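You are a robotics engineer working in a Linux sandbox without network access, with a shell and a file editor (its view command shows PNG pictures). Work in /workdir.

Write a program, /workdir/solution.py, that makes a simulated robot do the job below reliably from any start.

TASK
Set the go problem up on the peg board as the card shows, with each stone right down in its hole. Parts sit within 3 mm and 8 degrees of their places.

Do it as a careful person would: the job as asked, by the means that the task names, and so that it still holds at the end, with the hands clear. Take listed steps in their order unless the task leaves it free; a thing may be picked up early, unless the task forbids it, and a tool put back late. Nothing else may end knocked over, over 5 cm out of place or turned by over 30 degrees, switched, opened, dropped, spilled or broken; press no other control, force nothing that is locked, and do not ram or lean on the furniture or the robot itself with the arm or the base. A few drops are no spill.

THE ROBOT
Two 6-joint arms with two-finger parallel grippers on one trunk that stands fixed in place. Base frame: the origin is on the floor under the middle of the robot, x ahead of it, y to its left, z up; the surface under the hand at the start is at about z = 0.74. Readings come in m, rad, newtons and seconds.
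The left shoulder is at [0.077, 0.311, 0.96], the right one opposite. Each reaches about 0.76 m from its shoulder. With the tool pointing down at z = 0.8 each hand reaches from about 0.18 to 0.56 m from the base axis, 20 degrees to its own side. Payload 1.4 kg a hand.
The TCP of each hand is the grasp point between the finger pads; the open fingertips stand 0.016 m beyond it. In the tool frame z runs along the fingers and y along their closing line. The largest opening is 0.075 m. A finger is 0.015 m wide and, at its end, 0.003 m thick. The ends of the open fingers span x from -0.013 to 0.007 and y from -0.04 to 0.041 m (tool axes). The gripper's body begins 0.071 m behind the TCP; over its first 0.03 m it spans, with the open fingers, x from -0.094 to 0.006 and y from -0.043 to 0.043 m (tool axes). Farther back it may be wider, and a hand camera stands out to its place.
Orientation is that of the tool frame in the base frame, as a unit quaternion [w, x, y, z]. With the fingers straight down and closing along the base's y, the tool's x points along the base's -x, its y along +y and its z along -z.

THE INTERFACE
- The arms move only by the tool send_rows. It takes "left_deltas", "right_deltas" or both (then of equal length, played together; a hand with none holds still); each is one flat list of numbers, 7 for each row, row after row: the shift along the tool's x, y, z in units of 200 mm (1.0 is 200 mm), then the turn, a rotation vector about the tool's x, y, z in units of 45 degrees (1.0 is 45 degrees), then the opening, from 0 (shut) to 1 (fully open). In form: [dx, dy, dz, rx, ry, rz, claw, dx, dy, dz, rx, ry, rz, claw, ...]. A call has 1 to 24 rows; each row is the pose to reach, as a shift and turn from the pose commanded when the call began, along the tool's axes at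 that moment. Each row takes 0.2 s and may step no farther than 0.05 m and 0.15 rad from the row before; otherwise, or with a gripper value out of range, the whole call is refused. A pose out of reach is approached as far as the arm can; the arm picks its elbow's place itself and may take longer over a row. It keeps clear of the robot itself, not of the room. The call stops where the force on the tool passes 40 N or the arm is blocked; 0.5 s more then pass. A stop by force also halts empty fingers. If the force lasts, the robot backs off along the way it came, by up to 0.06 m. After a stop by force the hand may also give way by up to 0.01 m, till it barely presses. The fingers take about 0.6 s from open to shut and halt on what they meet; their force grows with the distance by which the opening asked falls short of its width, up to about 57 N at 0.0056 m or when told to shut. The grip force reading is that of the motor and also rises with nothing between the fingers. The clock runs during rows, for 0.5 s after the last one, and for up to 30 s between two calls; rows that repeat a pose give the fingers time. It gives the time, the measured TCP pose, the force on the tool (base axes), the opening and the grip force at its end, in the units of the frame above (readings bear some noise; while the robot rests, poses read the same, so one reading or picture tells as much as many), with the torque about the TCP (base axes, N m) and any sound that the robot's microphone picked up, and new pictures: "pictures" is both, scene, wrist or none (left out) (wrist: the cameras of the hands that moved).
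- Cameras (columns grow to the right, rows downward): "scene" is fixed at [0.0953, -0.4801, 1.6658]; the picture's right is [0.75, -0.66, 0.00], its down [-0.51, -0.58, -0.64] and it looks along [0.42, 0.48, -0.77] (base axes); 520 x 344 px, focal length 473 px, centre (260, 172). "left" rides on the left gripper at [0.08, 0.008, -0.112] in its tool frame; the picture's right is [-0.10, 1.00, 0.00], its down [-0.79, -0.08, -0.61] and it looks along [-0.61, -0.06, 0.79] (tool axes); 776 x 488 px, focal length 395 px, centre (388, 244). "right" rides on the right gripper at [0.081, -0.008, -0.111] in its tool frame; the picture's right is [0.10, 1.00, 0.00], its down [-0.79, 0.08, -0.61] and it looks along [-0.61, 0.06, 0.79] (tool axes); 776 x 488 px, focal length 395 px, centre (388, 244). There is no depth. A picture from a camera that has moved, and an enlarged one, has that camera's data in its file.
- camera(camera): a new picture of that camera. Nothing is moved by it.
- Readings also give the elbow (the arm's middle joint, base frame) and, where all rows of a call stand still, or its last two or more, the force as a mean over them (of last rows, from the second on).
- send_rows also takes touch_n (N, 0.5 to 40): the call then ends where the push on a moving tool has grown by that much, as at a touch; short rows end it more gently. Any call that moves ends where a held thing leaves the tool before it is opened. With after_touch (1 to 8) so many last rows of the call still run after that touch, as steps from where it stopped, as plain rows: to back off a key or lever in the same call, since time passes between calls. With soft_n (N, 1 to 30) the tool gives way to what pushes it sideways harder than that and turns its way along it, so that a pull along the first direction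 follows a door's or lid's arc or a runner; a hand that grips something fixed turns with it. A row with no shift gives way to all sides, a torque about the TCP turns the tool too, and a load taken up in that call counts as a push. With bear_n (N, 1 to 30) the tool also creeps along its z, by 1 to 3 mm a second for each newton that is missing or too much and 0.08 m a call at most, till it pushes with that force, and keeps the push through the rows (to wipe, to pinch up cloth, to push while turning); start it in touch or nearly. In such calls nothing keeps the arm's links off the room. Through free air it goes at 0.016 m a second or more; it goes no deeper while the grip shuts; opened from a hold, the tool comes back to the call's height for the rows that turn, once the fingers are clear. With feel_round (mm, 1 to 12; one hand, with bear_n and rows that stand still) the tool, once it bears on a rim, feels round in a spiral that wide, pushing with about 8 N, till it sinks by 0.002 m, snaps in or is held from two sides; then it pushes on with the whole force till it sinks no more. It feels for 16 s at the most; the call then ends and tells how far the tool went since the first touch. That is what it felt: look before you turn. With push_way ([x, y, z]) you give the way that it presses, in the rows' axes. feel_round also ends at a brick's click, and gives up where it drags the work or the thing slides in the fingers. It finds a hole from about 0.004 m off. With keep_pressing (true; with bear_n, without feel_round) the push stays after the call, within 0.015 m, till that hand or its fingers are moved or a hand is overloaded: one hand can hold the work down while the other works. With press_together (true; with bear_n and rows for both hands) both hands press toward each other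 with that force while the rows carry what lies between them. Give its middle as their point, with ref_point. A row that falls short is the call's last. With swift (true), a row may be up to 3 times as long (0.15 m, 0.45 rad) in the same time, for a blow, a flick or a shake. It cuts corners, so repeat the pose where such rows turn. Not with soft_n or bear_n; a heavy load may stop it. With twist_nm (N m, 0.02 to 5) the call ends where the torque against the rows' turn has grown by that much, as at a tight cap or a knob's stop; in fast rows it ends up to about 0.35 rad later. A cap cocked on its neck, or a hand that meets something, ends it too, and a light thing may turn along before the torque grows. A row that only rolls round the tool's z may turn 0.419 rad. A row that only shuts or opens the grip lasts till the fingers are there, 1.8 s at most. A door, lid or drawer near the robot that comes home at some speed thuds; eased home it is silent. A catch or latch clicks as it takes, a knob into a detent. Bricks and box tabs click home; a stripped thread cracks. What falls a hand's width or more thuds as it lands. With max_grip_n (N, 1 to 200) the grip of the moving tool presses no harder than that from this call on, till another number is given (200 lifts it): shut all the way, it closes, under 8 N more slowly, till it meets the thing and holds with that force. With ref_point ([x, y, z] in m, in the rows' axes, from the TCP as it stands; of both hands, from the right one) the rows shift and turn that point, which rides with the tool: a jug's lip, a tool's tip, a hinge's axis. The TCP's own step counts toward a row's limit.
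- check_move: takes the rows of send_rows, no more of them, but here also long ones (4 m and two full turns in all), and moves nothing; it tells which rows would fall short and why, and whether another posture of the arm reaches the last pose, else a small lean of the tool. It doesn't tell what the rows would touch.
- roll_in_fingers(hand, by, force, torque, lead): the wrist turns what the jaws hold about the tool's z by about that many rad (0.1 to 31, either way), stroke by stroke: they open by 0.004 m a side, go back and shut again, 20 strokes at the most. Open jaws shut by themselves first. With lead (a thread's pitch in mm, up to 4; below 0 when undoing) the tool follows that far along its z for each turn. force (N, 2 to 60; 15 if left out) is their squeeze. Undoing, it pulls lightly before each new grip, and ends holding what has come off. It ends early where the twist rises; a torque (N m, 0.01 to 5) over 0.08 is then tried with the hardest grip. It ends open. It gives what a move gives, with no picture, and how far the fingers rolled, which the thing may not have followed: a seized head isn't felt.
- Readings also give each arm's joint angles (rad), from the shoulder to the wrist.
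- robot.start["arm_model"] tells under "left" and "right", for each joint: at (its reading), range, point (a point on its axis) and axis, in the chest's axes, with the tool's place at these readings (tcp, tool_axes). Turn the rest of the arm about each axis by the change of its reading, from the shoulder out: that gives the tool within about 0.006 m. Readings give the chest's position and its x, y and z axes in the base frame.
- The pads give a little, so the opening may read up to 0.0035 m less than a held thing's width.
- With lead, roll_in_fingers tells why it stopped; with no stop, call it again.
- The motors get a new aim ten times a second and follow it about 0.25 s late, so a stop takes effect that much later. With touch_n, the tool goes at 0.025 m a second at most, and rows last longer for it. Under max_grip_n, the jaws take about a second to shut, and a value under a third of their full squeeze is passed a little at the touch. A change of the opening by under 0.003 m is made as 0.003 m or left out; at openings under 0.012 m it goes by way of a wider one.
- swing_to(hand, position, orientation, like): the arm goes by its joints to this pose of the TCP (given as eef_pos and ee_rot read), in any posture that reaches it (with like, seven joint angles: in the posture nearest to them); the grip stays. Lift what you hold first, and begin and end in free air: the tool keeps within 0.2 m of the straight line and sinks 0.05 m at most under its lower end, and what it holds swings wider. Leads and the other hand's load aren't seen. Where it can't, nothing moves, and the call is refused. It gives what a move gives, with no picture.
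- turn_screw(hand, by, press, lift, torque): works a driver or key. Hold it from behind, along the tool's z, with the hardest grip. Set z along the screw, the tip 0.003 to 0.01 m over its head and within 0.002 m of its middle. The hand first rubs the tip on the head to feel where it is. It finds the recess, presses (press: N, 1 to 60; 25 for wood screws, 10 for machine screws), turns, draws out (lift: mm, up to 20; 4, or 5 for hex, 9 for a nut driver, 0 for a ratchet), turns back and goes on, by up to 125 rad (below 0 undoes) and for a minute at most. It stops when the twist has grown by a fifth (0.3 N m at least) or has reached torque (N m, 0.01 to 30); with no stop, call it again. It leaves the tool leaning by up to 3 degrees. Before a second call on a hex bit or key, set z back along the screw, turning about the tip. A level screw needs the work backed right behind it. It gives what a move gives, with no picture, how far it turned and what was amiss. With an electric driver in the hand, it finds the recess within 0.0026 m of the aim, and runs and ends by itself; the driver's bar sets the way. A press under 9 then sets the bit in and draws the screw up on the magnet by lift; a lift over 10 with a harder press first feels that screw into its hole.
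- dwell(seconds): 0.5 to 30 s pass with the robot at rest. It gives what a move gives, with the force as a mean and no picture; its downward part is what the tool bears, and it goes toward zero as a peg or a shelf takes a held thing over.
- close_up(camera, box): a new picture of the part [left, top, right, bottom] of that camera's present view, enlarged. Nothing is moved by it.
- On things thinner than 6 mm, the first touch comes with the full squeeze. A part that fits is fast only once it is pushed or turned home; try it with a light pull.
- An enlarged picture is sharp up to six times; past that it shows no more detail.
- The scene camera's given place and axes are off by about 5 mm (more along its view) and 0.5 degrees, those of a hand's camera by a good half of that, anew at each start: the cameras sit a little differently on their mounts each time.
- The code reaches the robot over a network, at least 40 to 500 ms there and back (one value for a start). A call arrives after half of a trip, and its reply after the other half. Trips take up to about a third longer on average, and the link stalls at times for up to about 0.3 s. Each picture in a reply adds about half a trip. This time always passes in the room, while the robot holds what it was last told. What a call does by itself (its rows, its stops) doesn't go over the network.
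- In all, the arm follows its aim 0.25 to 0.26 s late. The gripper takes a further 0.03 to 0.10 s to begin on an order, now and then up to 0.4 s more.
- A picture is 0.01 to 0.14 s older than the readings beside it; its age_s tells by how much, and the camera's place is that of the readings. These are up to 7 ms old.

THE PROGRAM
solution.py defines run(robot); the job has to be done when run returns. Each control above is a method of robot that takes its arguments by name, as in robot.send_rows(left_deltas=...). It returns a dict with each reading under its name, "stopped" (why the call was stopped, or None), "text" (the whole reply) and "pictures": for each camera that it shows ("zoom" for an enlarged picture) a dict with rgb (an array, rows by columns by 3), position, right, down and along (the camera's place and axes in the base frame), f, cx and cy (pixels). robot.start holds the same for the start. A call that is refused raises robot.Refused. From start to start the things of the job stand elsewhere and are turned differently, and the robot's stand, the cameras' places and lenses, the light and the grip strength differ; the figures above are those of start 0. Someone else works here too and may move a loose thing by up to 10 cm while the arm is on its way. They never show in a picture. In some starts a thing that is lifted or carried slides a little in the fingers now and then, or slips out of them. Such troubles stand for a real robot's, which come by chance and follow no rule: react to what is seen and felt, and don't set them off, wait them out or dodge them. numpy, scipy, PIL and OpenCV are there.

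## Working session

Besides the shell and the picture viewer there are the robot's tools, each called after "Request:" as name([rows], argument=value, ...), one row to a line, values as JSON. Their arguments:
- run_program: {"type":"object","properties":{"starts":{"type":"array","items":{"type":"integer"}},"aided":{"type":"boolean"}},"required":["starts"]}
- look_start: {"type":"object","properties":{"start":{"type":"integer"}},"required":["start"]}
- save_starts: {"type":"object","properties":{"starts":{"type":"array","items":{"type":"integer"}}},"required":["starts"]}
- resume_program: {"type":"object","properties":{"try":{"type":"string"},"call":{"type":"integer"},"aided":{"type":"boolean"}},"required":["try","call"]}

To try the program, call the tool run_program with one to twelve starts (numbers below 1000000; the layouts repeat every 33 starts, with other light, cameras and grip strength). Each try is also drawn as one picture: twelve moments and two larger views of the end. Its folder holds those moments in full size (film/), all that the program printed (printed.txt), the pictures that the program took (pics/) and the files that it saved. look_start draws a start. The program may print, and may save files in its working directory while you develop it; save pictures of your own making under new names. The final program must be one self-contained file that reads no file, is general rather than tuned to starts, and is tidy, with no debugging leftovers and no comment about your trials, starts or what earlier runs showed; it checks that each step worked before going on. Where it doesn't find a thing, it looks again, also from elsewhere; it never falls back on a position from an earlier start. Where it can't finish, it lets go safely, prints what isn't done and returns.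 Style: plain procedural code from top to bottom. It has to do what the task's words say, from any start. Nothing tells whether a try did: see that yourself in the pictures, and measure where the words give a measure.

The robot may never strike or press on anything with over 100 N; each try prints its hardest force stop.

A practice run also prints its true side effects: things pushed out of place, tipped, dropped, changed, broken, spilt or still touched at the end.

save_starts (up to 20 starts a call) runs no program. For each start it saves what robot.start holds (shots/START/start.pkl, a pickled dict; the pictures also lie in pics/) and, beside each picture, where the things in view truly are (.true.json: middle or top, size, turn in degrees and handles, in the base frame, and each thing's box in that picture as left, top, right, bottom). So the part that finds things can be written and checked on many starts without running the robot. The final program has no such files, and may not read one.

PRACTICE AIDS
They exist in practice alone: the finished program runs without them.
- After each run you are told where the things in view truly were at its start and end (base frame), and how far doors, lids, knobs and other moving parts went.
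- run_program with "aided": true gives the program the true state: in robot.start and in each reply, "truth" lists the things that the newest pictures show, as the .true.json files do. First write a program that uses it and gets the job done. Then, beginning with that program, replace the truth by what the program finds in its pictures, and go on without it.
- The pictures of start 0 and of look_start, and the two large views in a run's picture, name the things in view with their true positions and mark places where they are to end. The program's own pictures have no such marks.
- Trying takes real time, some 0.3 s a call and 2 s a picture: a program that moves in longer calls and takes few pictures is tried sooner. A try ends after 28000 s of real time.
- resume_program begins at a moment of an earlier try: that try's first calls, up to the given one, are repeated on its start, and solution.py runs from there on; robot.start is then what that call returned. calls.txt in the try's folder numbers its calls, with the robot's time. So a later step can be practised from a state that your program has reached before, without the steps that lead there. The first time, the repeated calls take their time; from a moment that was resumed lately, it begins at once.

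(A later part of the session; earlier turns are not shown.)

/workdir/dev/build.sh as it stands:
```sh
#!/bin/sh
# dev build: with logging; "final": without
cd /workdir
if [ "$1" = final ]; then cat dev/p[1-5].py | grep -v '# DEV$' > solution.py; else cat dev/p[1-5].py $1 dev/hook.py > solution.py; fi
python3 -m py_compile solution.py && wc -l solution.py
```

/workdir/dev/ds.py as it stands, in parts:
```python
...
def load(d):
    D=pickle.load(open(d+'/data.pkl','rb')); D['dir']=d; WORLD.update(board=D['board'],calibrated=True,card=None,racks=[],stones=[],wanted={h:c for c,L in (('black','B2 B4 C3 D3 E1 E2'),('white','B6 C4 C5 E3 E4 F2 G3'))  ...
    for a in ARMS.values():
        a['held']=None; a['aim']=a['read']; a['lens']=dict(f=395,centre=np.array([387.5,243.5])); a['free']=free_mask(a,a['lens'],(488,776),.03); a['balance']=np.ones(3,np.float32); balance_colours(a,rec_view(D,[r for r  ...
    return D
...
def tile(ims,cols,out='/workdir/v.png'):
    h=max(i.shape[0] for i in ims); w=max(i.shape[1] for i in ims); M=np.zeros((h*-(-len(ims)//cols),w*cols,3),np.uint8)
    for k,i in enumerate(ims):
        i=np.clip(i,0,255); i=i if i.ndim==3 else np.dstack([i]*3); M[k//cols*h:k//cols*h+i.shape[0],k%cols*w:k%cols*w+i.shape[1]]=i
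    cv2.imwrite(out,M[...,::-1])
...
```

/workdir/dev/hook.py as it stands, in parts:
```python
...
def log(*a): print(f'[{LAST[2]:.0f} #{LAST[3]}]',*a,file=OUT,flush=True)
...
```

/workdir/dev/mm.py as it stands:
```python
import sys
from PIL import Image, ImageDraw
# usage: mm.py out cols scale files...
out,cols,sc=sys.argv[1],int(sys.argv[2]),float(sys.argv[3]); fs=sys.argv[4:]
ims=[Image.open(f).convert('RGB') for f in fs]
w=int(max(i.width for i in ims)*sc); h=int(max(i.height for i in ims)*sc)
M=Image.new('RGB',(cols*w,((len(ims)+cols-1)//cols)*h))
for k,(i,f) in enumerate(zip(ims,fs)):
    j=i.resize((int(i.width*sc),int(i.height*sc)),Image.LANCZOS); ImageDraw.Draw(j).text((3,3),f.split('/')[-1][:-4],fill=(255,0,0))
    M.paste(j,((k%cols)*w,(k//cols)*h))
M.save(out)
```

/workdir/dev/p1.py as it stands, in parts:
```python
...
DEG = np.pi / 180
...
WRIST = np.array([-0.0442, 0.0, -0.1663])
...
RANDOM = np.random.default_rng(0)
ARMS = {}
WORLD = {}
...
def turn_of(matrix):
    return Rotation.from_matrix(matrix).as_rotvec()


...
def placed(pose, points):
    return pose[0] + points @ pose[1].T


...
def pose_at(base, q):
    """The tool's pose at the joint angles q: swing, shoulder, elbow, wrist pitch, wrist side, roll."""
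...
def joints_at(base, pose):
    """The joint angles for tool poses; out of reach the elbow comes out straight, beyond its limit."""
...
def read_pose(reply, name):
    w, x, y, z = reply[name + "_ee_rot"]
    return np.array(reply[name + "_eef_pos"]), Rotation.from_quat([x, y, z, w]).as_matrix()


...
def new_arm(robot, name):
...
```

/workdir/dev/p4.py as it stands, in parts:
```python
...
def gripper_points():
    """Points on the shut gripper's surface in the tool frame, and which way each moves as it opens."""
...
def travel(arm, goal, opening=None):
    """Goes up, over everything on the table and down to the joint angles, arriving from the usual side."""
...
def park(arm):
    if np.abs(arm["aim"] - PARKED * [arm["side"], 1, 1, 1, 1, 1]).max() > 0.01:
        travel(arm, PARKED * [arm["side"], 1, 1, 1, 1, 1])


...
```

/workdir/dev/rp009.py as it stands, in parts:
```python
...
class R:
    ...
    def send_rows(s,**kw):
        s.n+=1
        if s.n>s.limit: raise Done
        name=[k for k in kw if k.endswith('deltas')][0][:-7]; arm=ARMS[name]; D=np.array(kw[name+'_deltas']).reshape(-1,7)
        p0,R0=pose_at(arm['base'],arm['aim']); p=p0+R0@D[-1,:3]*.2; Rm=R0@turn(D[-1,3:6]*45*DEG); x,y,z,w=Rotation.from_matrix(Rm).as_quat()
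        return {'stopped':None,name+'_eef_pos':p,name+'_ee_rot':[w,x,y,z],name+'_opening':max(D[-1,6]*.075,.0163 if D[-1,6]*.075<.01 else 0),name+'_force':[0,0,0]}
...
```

Request:
run_program(starts=[40])

```text
start 40: the program ran to its end; ended at 136 s after 662 calls; force stops 0; side effects: none; picture: runs/011_start40/film.png
truly, at the start (base frame, m): go board middle [0.493, -0.067, 0.75], turned -92.0 degrees; black go stone middle [0.425, 0.187, 0.762], turned 91.0 degrees; black go stone middle [0.426, 0.143, 0.762], turned 91.0 degrees; black go stone middle [0.443, 0.221, 0.752], turned -30.0 degrees; black go stone middle [0.47, 0.144, 0.762], turned 91.0 degrees; black go stone middle [0.513, 0.189, 0.762], turned 91.0 degrees; black go stone middle [0.514, 0.145, 0.762], turned 91.0 degrees; white go stone middle [0.436, -0.298, 0.762], turned 98.0 degrees; white go stone middle [0.428, -0.429, 0.747], turned 90.0 degrees; white go stone middle [0.48, -0.292, 0.762], turned 98.0 degrees; white go stone middle [0.486, -0.335, 0.762], turned 98.0 degrees; white go stone middle [0.526, -0.245, 0.749], turned 14.0 degrees; white go stone middle [0.529, -0.33, 0.762], turned 98.0 degrees; white go stone middle [0.567, -0.28, 0.762], turned 98.0 degrees; white stone rack middle [0.505, -0.311, 0.75], turned -82.0 degrees; black stone rack middle [0.492, 0.166, 0.75], turned -89.0 degrees
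truly, at the end (base frame, m): go board middle [0.493, -0.067, 0.75], turned -92.0 degrees; black go stone middle [0.425, 0.187, 0.762], turned 91.0 degrees; black go stone middle [0.426, 0.143, 0.762], turned 91.0 degrees; black go stone middle [0.443, 0.221, 0.752], turned -30.0 degrees; black go stone middle [0.47, 0.144, 0.762], turned 91.0 degrees; black go stone middle [0.513, 0.189, 0.762], turned 91.0 degrees; black go stone middle [0.514, 0.145, 0.762], turned 91.0 degrees; white go stone middle [0.436, -0.298, 0.762], turned 98.0 degrees; white go stone middle [0.428, -0.429, 0.747], turned 90.0 degrees; white go stone middle [0.48, -0.292, 0.762], turned 98.0 degrees; white go stone middle [0.486, -0.335, 0.762], turned 98.0 degrees; white go stone middle [0.526, -0.245, 0.749], turned 14.0 degrees; white go stone middle [0.529, -0.33, 0.762], turned 98.0 degrees; white go stone middle [0.567, -0.28, 0.762], turned 98.0 degrees; white stone rack middle [0.505, -0.311, 0.75], turned -82.0 degrees; black stone rack middle [0.492, 0.166, 0.75], turned -89.0 degrees
```

```bash
cd /workdir; cut -c1-1100 runs/011_start40/out.txt; python3 - <<'EOF'
import pickle,re,collections
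R=pickle.load(open('runs/011_start40/res.pkl','rb'))
C=collections.Counter(re.sub(r'[-\d.]+','#',t)[:260] for _,_,_,t in R)
for k,v in C.most_common(12): print(v,k)
EOF
```

```text
[3 #2] {'stopped': None, 'text': 'every row is in reach', 'every row is in reach': '', 'pictures': {}}
[3 #3] {'stopped': None, 'text': 'every row is in reach', 'every row is in reach': '', 'pictures': {}}
[70 #333] {'stopped': None, 'text': 'every row is in reach', 'every row is in reach': '', 'pictures': {}}
[70 #334] {'stopped': None, 'text': "right hand would fall short: row 19, 20 (row 19: the arm would meet the robot's body; short by 0.007 m and 0.122 rad; no clear posture reaches the last pose from here; it does with the tool turned by [-0.419, 0.297, -0.105] rad about the base axes)", 'right hand would fall short': "row 19, 20 (row 19: the arm would meet the robot's body; short by 0.007 m and 0.122 rad; no clear posture reaches the last pose from here; it does with the tool turned by [-0.419, 0.297, -0.105] rad about the base axes)", 'pictures': {}}
504 every row is in reach
11 left hand would fall short: row #, #, #, # (row #: the arm would meet the robot's body; short by # m and # rad; no clear posture reaches the last pose from here)
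10 left hand would fall short: row #, # (row #: the arm would meet the robot's body; short by # m and # rad; no clear posture reaches the last pose from here)
10 right hand would fall short: row #, #, # (row #: the arm would meet the robot's body; short by # m and # rad; no clear posture reaches the last pose from here)
9 left hand would fall short: row # (row #: the arm would meet the robot's body; short by # m and # rad; no clear posture reaches the last pose from here; it does with the tool turned by [#, #, #] rad about the base axes)
9 right hand would fall short: row #, # (row #: the arm would meet the robot's body; short by # m and # rad; no clear posture reaches the last pose from here)
9 right hand would fall short: row # (row #: the arm would meet the robot's body; short by # m and # rad; no clear posture reaches the last pose from here; it does with the tool turned by [#, #, #] rad about the base axes)
8 left hand would fall short: row #, # (row #: the arm would meet the robot's body; short by # m and # rad; no clear posture reaches the last pose from here; it does with the tool turned by [#, #, #] rad about the base axes)
7 right hand would fall short: row #, #, #, #, # (row #: the arm would meet the robot's body; short by # m and # rad; no clear posture reaches the last pose from here)
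6 left hand would fall short: row #, #, # (row #: the arm would meet the robot's body; short by # m and # rad; no clear posture reaches the last pose from here)
6 right hand would fall short: row #, # (row #: the arm would meet the robot's body; short by # m and # rad; no clear posture reaches the last pose from here; it does with the tool turned by [#, #, #] rad about the base axes)
6 right hand would fall short: row #, #, #, # (row #: the arm would meet the robot's body; short by # m and # rad; no clear posture reaches the last pose from here)
```

```bash
cd /workdir; cat > /tmp/a.py <<'EOF'
import re
exec(open('/workdir/dev/ds.py').read())
R=pickle.load(open('runs/011_start40/res.pkl','rb'))
st=pickle.load(open('shots/40/start.pkl','rb'))
class Rb: start=st
for n in('left','right'): ARMS[n]=new_arm(Rb,n)
print(ARMS['left']['base'],ARMS['right']['base'])
F=[];OK=[];why={}
for n,a,q,t in R:
    Q=np.linspace(a,q,21)[1:]
    m=re.search(r'\(row (\d+): ([^;]*)',t)
    k=int(m[1])-1 if m else 20
    if m: why[m[2]]=why.get(m[2],0)+1
    arm=ARMS[n]
    for i in range(min(k+1,20)):
        (F if i==k else OK).append((n,Q[i]))
print(why,len(F),len(OK))
import matplotlib
EOF
python3 /tmp/a.py 2>&1 | tail -3; cat >> /tmp/b.py <<'EOF'
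EOF
sed -i 's/^import matplotlib//' /tmp/a.py; cat >> /tmp/a.py <<'EOF'
pts=np.array([[.08,0,-.112],[0,0,.016],[-.094,0,-.08],WRIST])
im=np.full((1000,1400,3),255,np.uint8)
for L,c in((OK,(190,190,190)),(F,(255,0,0))):
    for n,q in L:
        P=placed(pose_at(ARMS[n]['base'],q),pts); P[:,1]*=ARMS[n]['side']
        k=P[:,0].argmin(); p=P[k]
        cc=c if L is OK else [(255,0,0),(0,160,0),(0,0,255),(200,0,200)][k]
        cv2.circle(im,(int(100+p[0]*1200),int(850-p[1]*1200)),2 if L is OK else 4,cc,-1)
        cv2.circle(im,(int(800+p[0]*1200),int(850-(p[2]-.7)*1200)),2 if L is OK else 4,cc,-1)
for v in np.arange(0,.7,.1):
    for x0 in(100,800): cv2.line(im,(int(x0+v*1200),0),(int(x0+v*1200),1000),(220,220,160),1)
    cv2.line(im,(0,int(850-v*1200)),(1400,int(850-v*1200)),(220,220,160),1)
tile([im],1)
EOF
python3 /tmp/a.py
```

```text
  File "/tmp/a.py", line 18, in <module>
    import matplotlib
ModuleNotFoundError: No module named 'matplotlib'
[0.06 0.3  0.96] [ 0.06 -0.3   0.96]
{'joint 6 at its end (1 is at the shoulder)': 19, "the arm would meet the robot's body": 130, 'the arm would meet the other arm': 5, 'joint 4 at its end (1 is at the shoulder)': 2} 156 12725
```

View /workdir/v.png

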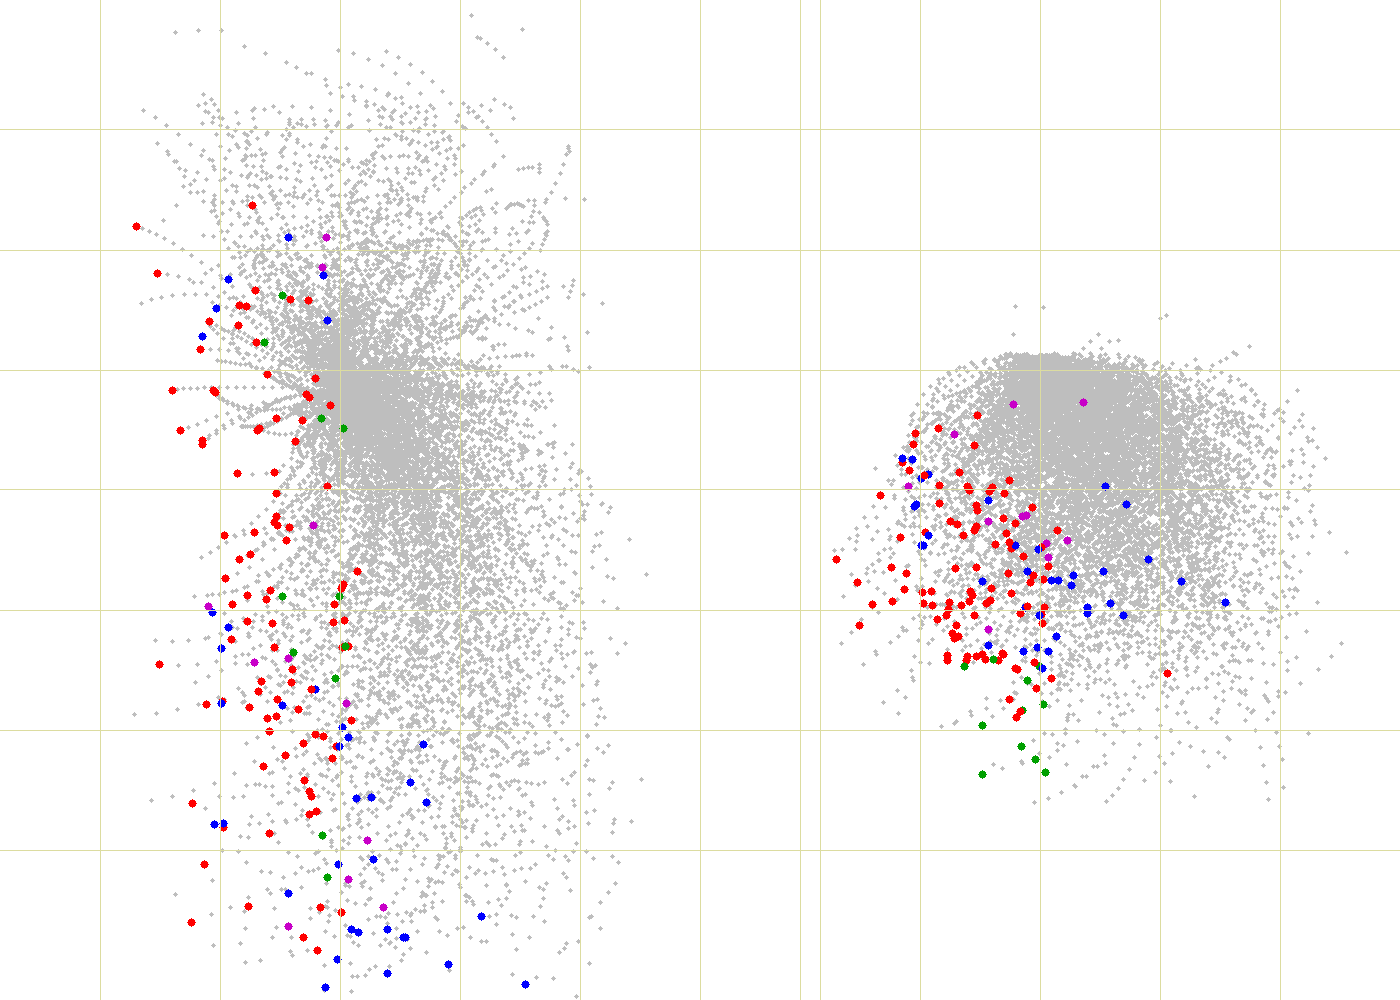

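```bash
cd /workdir; cat > /tmp/b.py <<'EOF'
import re
exec(open('/workdir/dev/ds.py').read())
R=pickle.load(open('runs/011_start40/res.pkl','rb'))
st=pickle.load(open('shots/40/start.pkl','rb'))
class Rb: start=st
for n in('left','right'): ARMS[n]=new_arm(Rb,n)
print([j for j in st['arm_model']['right']['range']])
F=[];OK=[]
for n,a,q,t in R:
    Q=np.linspace(a,q,21)[1:]
    m=re.search(r'\(row (\d+): ([^;]*)',t)
    k=int(m[1])-1 if m else 20
    if m and 'body' not in m[2] and RANDOM.random()<.5: print(n,m[2][:12],k,(Q[k]/DEG).round(0),placed(pose_at(ARMS[n]['base'],Q[k]),np.array([[0,0,0],[.08,0,-.112]])).ravel(),t[-60:])
    for i in range(min(k+1,20)):
        if i<k: OK.append((n,Q[i]))
        elif 'body' in m[2]: F.append((n,Q[i]))
G=gripper_points()[0]
def feats(L):
    out=[]
    for n,q in L:
        P=placed(pose_at(ARMS[n]['base'],q),G); P[:,1]*=ARMS[n]['side']
        out.append(P)
    return np.array(out)
PF,PO=feats(F),feats(OK[::3])
def box(P,x0,z0): return np.hypot(np.maximum(P[...,0]-x0,0),np.maximum(P[...,2]-z0,0)).min(1)
def cyl(P,z1): return np.hypot(np.hypot(P[...,0]-.06,P[...,1]-.3),np.maximum(P[...,2]-z1,0)).min(1)
res=[]
for x0 in np.arange(.14,.24,.005):
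  for z0 in np.arange(.78,.98,.01):
    bf,bo=box(PF,x0,z0)>0,box(PO,x0,z0)>0
    for z1 in (.95,1.,1.05,1.1,1.2):
        cf=cyl(PF,z1); r=cf[bf].max() if bf.any() else 0
        res.append((((cyl(PO[:,::4],z1)<=r)|~bo).mean() if r<.17 else 1,x0,z0,z1,r))
for r in sorted(res)[:8]: print(np.round(r,3))
print(np.sort(PF[...,0].min(1))[::6])
EOF
time python3 /tmp/b.py
```

```text
[[-2.58309, 3.01942], [-1.53589, 2.05949], [0.0, 0.0], [0.03491, 3.05433], [-1.53589, 1.53589], [0.03491, 3.10669], [-2.05949, 2.05949]]
left the arm woul 19 [-53.  65.  48.  74.  29. 104.] [ 0.388 -0.066  0.79   0.306 -0.161  0.847]  turned by [-0.157, -0.175, -0.122] rad about the base axes)
left joint 6 at i 17 [-60.  19. 111.  42.  24. -99.] [0.339 0.034 0.895 0.359 0.055 1.03 ] 2.112 rad; another posture of the arm reaches the last pose)
left the arm woul 18 [-51.  57.  54.  72.   8. -62.] [ 0.396 -0.016  0.841  0.419  0.042  0.963] l turned by [-0.244, -0.07, -0.035] rad about the base axes)
right joint 6 at i 19 [ 44.  20. 117.  41.  -8. 108.] [ 0.351 -0.105  0.839  0.408 -0.134  0.962] 2.042 rad; another posture of the arm reaches the last pose)
right joint 6 at i 17 [ 77.   4. 123.  53. -18.  81.] [ 0.21  -0.06   0.906  0.247 -0.082  1.037] 2.339 rad; another posture of the arm reaches the last pose)
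right joint 6 at i 19 [ 49.  17. 117.  44.  -4. 108.] [ 0.318 -0.083  0.847  0.384 -0.111  0.965] 2.077 rad; another posture of the arm reaches the last pose)
right joint 6 at i 19 [ 50.  40.  73.  74.  33. 104.] [ 0.283  0.057  0.884  0.397 -0.003  0.932] 2.443 rad; another posture of the arm reaches the last pose)
right joint 6 at i 17 [ 53.  -9. 143.  41.  -8. 102.] [ 0.247 -0.164  0.859  0.301 -0.195  0.982] 2.007 rad; another posture of the arm reaches the last pose)
right joint 6 at i 19 [ 75.  46. 104.  35. -37.  81.] [0.284 0.011 0.779 0.279 0.013 0.917] l turned by [-0.122, 0.454, -0.227] rad about the base axes)
right joint 6 at i 18 [ 61.  43.  81.  56. -10.  88.] [0.332 0.05  0.838 0.383 0.018 0.962] 2.426 rad; another posture of the arm reaches the last pose)
right joint 4 at i 17 [ 63.  25.  91.  54. -29.  98.] [0.354 0.02  0.951 0.363 0.002 1.087] 4.869 rad; another posture of the arm reaches the last pose)
[0.029 0.2   0.86  0.95  0.075]
[0.032 0.205 0.86  0.95  0.075]
[0.033 0.2   0.86  1.    0.072]
[0.033 0.195 0.87  0.95  0.075]
[0.036 0.205 0.86  1.    0.072]
[0.036 0.21  0.86  0.95  0.075]
[0.036 0.2   0.86  1.05  0.072]
[0.037 0.195 0.87  1.    0.072]
[-0.004  0.042  0.051  0.058  0.068  0.081  0.089  0.097  0.103  0.109  0.111  0.117  0.127  0.13   0.134  0.14   0.143  0.144  0.149  0.156  0.159  0.163]
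real	0m19.703s
user	0m19.071s
sys	0m0.796s
```

```bash
cd /workdir; cat > /tmp/c.py <<'EOF'
import re
exec(open('/workdir/dev/ds.py').read())
R=pickle.load(open('runs/011_start40/res.pkl','rb'))
st=pickle.load(open('shots/40/start.pkl','rb'))
class Rb: start=st
for n in('left','right'): ARMS[n]=new_arm(Rb,n)
G=gripper_points()[0]
for n,a,q,t in R:
    Q=np.linspace(a,q,21)[1:]
    m=re.search(r'\(row (\d+): ([^;]*)',t)
    if m:
        k=int(m[1])-1; P=placed(pose_at(ARMS[n]['base'],Q[k]),G)
        if 'other' in m[2] or 'body' in m[2] and P[:,0].min()>.165: print(n,(Q[k]/DEG).round(0),pose_at(ARMS[n]['base'],Q[k])[0],P[P[:,0].argmin()],t[28:125])
print(st['right_eef_pos'],st['left_eef_pos'])
EOF
python3 /tmp/c.py
```

```text
left [  6.  23. 156.   7. -31.  65.] [0.223 0.199 0.766] [0.169 0.237 0.811] row 17, 18, 19, 20 (row 17: the arm would meet the robot's body; short by 0.004 m and 0.017 rad; 
left [-53.  65.  48.  74.  29. 104.] [ 0.388 -0.066  0.79 ] [ 0.272 -0.171  0.843] row 20 (row 20: the arm would meet the other arm; short by 0.031 m and 0.035 rad; no clear postur
left [-51.  57.  54.  72.   8. -62.] [ 0.396 -0.016  0.841] [ 0.301 -0.093  0.925] row 19, 20 (row 19: the arm would meet the other arm; short by 0.018 m and 0.07 rad; no clear pos
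left [-57.  51.  74.  51.   3.  38.] [ 0.285 -0.081  0.791] [ 0.166 -0.047  0.898] row 20 (row 20: the arm would meet the other arm; short by 0.029 m and 0.035 rad; no clear postur
left [-60.  35.  94.  46.  13. -97.] [ 0.342 -0.025  0.842] [ 0.213 -0.016  0.913] row 18, 19, 20 (row 18: the arm would meet the other arm; short by 0.034 m and 5.044 rad; another
left [ -9.  33. 132.  50.  20. -22.] [0.192 0.353 0.799] [0.168 0.349 0.942] row 18, 19, 20 (row 18: the arm would meet the robot's body; short by 0.009 m and 0.07 rad; no cl
left [-63.  44.  77.  55.  27.  81.] [ 0.3   -0.089  0.835] [ 0.147 -0.138  0.901] row 20 (row 20: the arm would meet the other arm; short by 0.036 m and 0.035 rad; another posture
[0.3584, -0.2179, 0.9614] [0.2798, 0.4339, 1.0144]
```

```bash
cd /workdir; cat > dev/t_short.py <<'EOF'

def deltas_of(arm,part):
    p0,R0=pose_at(arm["base"],arm["aim"]); p,R=pose_at(arm["base"],part)
    return np.c_[(p-p0)@R0/0.2,turn_of(R0.T@R)/(45*DEG),np.full(len(part),.3)].ravel().tolist()
def run(robot):
    WORLD.update(board=None,calibrated=False,card=None,racks=[],stones=[])
    ARMS.update({name:new_arm(robot,name) for name in("left","right")})
    for arm in ARMS.values(): park(arm)
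    arm=ARMS['left']; home=arm['aim'].copy(); log('home',(arm['read']-home)/DEG)
    q=np.array([6,23,156,7,-31,65])*DEG
    rep=robot.send_rows(left_deltas=deltas_of(arm,np.linspace(home,home+1.05*(q-home),25)[1:])); log({k:v for k,v in rep.items() if 'right' not in k and k!='text'}); log(rep['text'][:400])
    rd=joints_at(arm['base'],read_pose(rep,'left')); log(rd/DEG)
    p,Q=rep['left_eef_pos'],rep['left_ee_rot']
    try:
        rep=robot.swing_to(hand='left',position=list(p),orientation=list(Q)); log({k:v for k,v in rep.items() if 'right' not in k and k!='text'})
        arm['aim']=rd
    except robot.Refused as e:
        log(e)
        p,R=pose_at(arm['base'],home); x,y,z,w=Rotation.from_matrix(R).as_quat()
        rep=robot.swing_to(hand='left',position=list(p),orientation=[w,x,y,z]); log({k:v for k,v in rep.items() if 'right' not in k and k!='text'}); arm['aim']=home
    for g in (home+.05,home,home*[-1,1,1,1,1,1],home):
        travel(arm,g); log('back',(arm['read']-g)/DEG)
EOF
dev/build.sh dev/t_short.py
```

```text
1575 solution.py
```

Request:
run_program(starts=[1])

```text
start 1: the program ran to its end; ended at 28 s after 9 calls; force stops 0; side effects: none; picture: runs/012_start1/film.png
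truly, at the start (base frame, m): go board middle [0.522, 0.033, 0.75], turned -95.0 degrees; black go stone middle [0.433, 0.319, 0.752], turned -149.0 degrees; black go stone middle [0.469, 0.246, 0.762], turned 95.0 degrees; black go stone middle [0.509, 0.293, 0.762], turned 95.0 degrees; black go stone middle [0.513, 0.249, 0.762], turned 95.0 degrees; black go stone middle [0.553, 0.297, 0.762], turned 95.0 degrees; black go stone middle [0.557, 0.253, 0.762], turned 95.0 degrees; white go stone middle [0.457, -0.195, 0.762], turned 95.0 degrees; white go stone middle [0.461, -0.239, 0.762], turned 95.0 degrees; white go stone middle [0.501, -0.192, 0.762], turned 95.0 degrees; white go stone middle [0.505, -0.235, 0.762], turned 95.0 degrees; white go stone middle [0.545, -0.188, 0.762], turned 95.0 degrees; white go stone middle [0.549, -0.232, 0.762], turned 95.0 degrees; white go stone middle [0.589, -0.184, 0.762], turned 95.0 degrees; white stone rack middle [0.525, -0.212, 0.75], turned -85.0 degrees; black stone rack middle [0.533, 0.273, 0.75], turned -85.0 degrees
truly, at the end (base frame, m): go board middle [0.522, 0.033, 0.75], turned -95.0 degrees; black go stone middle [0.433, 0.319, 0.752], turned -149.0 degrees; black go stone middle [0.469, 0.246, 0.762], turned 95.0 degrees; black go stone middle [0.509, 0.293, 0.762], turned 95.0 degrees; black go stone middle [0.513, 0.249, 0.762], turned 95.0 degrees; black go stone middle [0.553, 0.297, 0.762], turned 95.0 degrees; black go stone middle [0.557, 0.253, 0.762], turned 95.0 degrees; white go stone middle [0.457, -0.195, 0.762], turned 95.0 degrees; white go stone middle [0.461, -0.239, 0.762], turned 95.0 degrees; white go stone middle [0.501, -0.192, 0.762], turned 95.0 degrees; white go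 stone middle [0.505, -0.235, 0.762], turned 95.0 degrees; white go stone middle [0.545, -0.188, 0.762], turned 95.0 degrees; white go stone middle [0.549, -0.232, 0.762], turned 95.0 degrees; white go stone middle [0.589, -0.184, 0.762], turned 95.0 degrees; black stone rack middle [0.533, 0.273, 0.75], turned -85.0 degrees; white stone rack middle [0.525, -0.212, 0.75], turned -85.0 degrees
```

```bash
cd /workdir; cut -c1-900 $(ls -d runs/*_start1 | tail -1)/out.txt
```

```text
[6 #2] home [-0.261 -0.313  0.273  0.09  -0.144 -0.001]
[11 #3] {'stopped': None, 'time_s': 10.9, 'left_eef_pos': [0.2233, 0.2005, 0.7663], 'left_ee_rot': [-0.167, -0.566, 0.78, -0.206], 'left_force': [-0.2, 1.3, 1.7], 'left_wrist_torque': [0.01, 0.02, -0.02], 'left_opening': 0.023, 'left_grasp_force': 0.1, 'left_joint angles': [-0.119, 0.396, 0.0, 2.712, 0.136, 1.042, 1.11], 'left_elbow': [0.1812, 0.314, 1.2041], 'left hand out of reach, approached as far as the arm can': "row 23 (row 23: the arm would meet the robot's body; short by 0.007 m and 0.017 rad)", "left joints allow a turn about the tool's z of": [1.047, -0.524], 'chest position': [0.0001, -0.0002, 0.9602], 'chest axes': [[1.0, 0.0, 0.0], [0.0, 1.0, 0.0], [0.0, 0.0, 1.0]], 'pictures': {}}
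[11 #3] time_s: 10.9
left_eef_pos: [0.2233, 0.2005, 0.7663]
left_ee_rot: [-0.167, -0.566, 0.78, -0.206]
left_force: [-0.2, 1.3, 1.7]
left_wrist_torque: [0.01, 0.02, -0.02]
left_opening: 0.023
left_grasp_force: 0.1
left_joint angles: [-0.119, 0.396, 0.0, 2.712, 0.136, 1.042, 1.11]
left_elbow: [0.1812, 0.314, 1.2041]
left hand out of reach, approached as far as the arm can: row 23 (row 23: the arm would mee
[11 #3] [  6.824  22.681 155.411   7.747 -30.265  63.528]
[12 #4] {'stopped': None, 'time_s': 11.8, 'left_eef_pos': [0.223, 0.2006, 0.7662], 'left_ee_rot': [-0.167, -0.566, 0.78, -0.206], 'left_force': [0.3, 1.1, 0.5], 'left_wrist_torque': [-0.02, -0.03, -0.01], 'left_opening': 0.023, 'left_grasp_force': 0.0, 'left_joint angles': [-0.119, 0.396, 0.0, 2.712, 0.138, 1.044, 1.108], 'left_elbow': [0.1812, 0.314, 1.2041], 'chest position': [0.0001, -0.0002, 0.9602], 'chest axes': [[1.0, 0.0, 0.0], [0.0, 1.0, 0.0], [0.0, 0.0, 1.0]], 'pictures': {}}
[18 #6] back [-0.257  0.184 -0.118  0.159 -0.312 -0.144]
[20 #7] back [-0.189 -0.237  0.087  0.234 -0.277 -0.429]
[24 #8] back [-0.088  0.114 -0.677  0.63  -0.219 -0.359]
[27 #9] back [-0.144 -0.043 -0.162  0.432 -0.35  -0.25 ]
```

```bash
cd /workdir; P=runs/009_start40/pics; python3 dev/mm.py v.png 4 0.42 $(ls $P/*zoom.png | sort -t/ -k4 -n | awk -F/ '{n=$4+0; if(n>=115&&n<=232&&(n<160||n>180))print}')
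```

```text
(no output)
```

View /workdir/v.png

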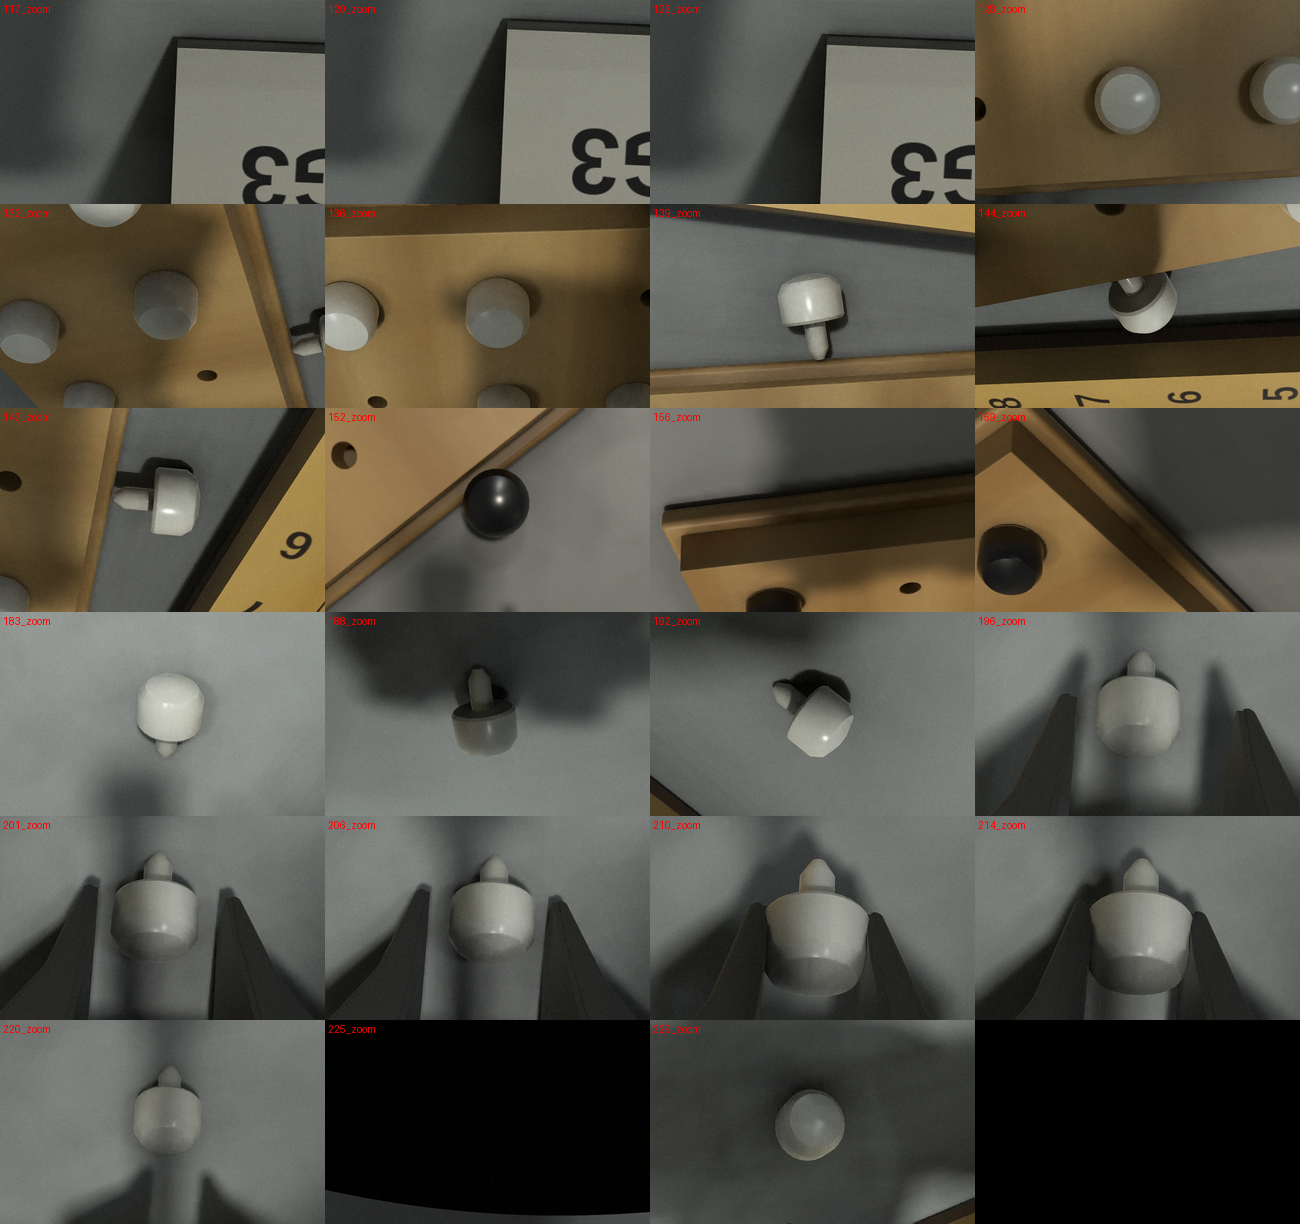

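```bash
cd /workdir; P=runs/009_start40/pics; cat $P/224_right.json; python3 dev/mm.py v.png 2 0.6 $P/224_right.png $P/116_right.png
```

```text
{"position": [0.1343, -0.1137, 0.8745], "right": [-0.318, 0.9481, -0.0048], "down": [0.3965, 0.1376, 0.9077], "along": [0.8612, 0.2868, -0.4197], "f": 395.0, "cx": 388.0, "cy": 244.0, "age_s": 0.022}
```

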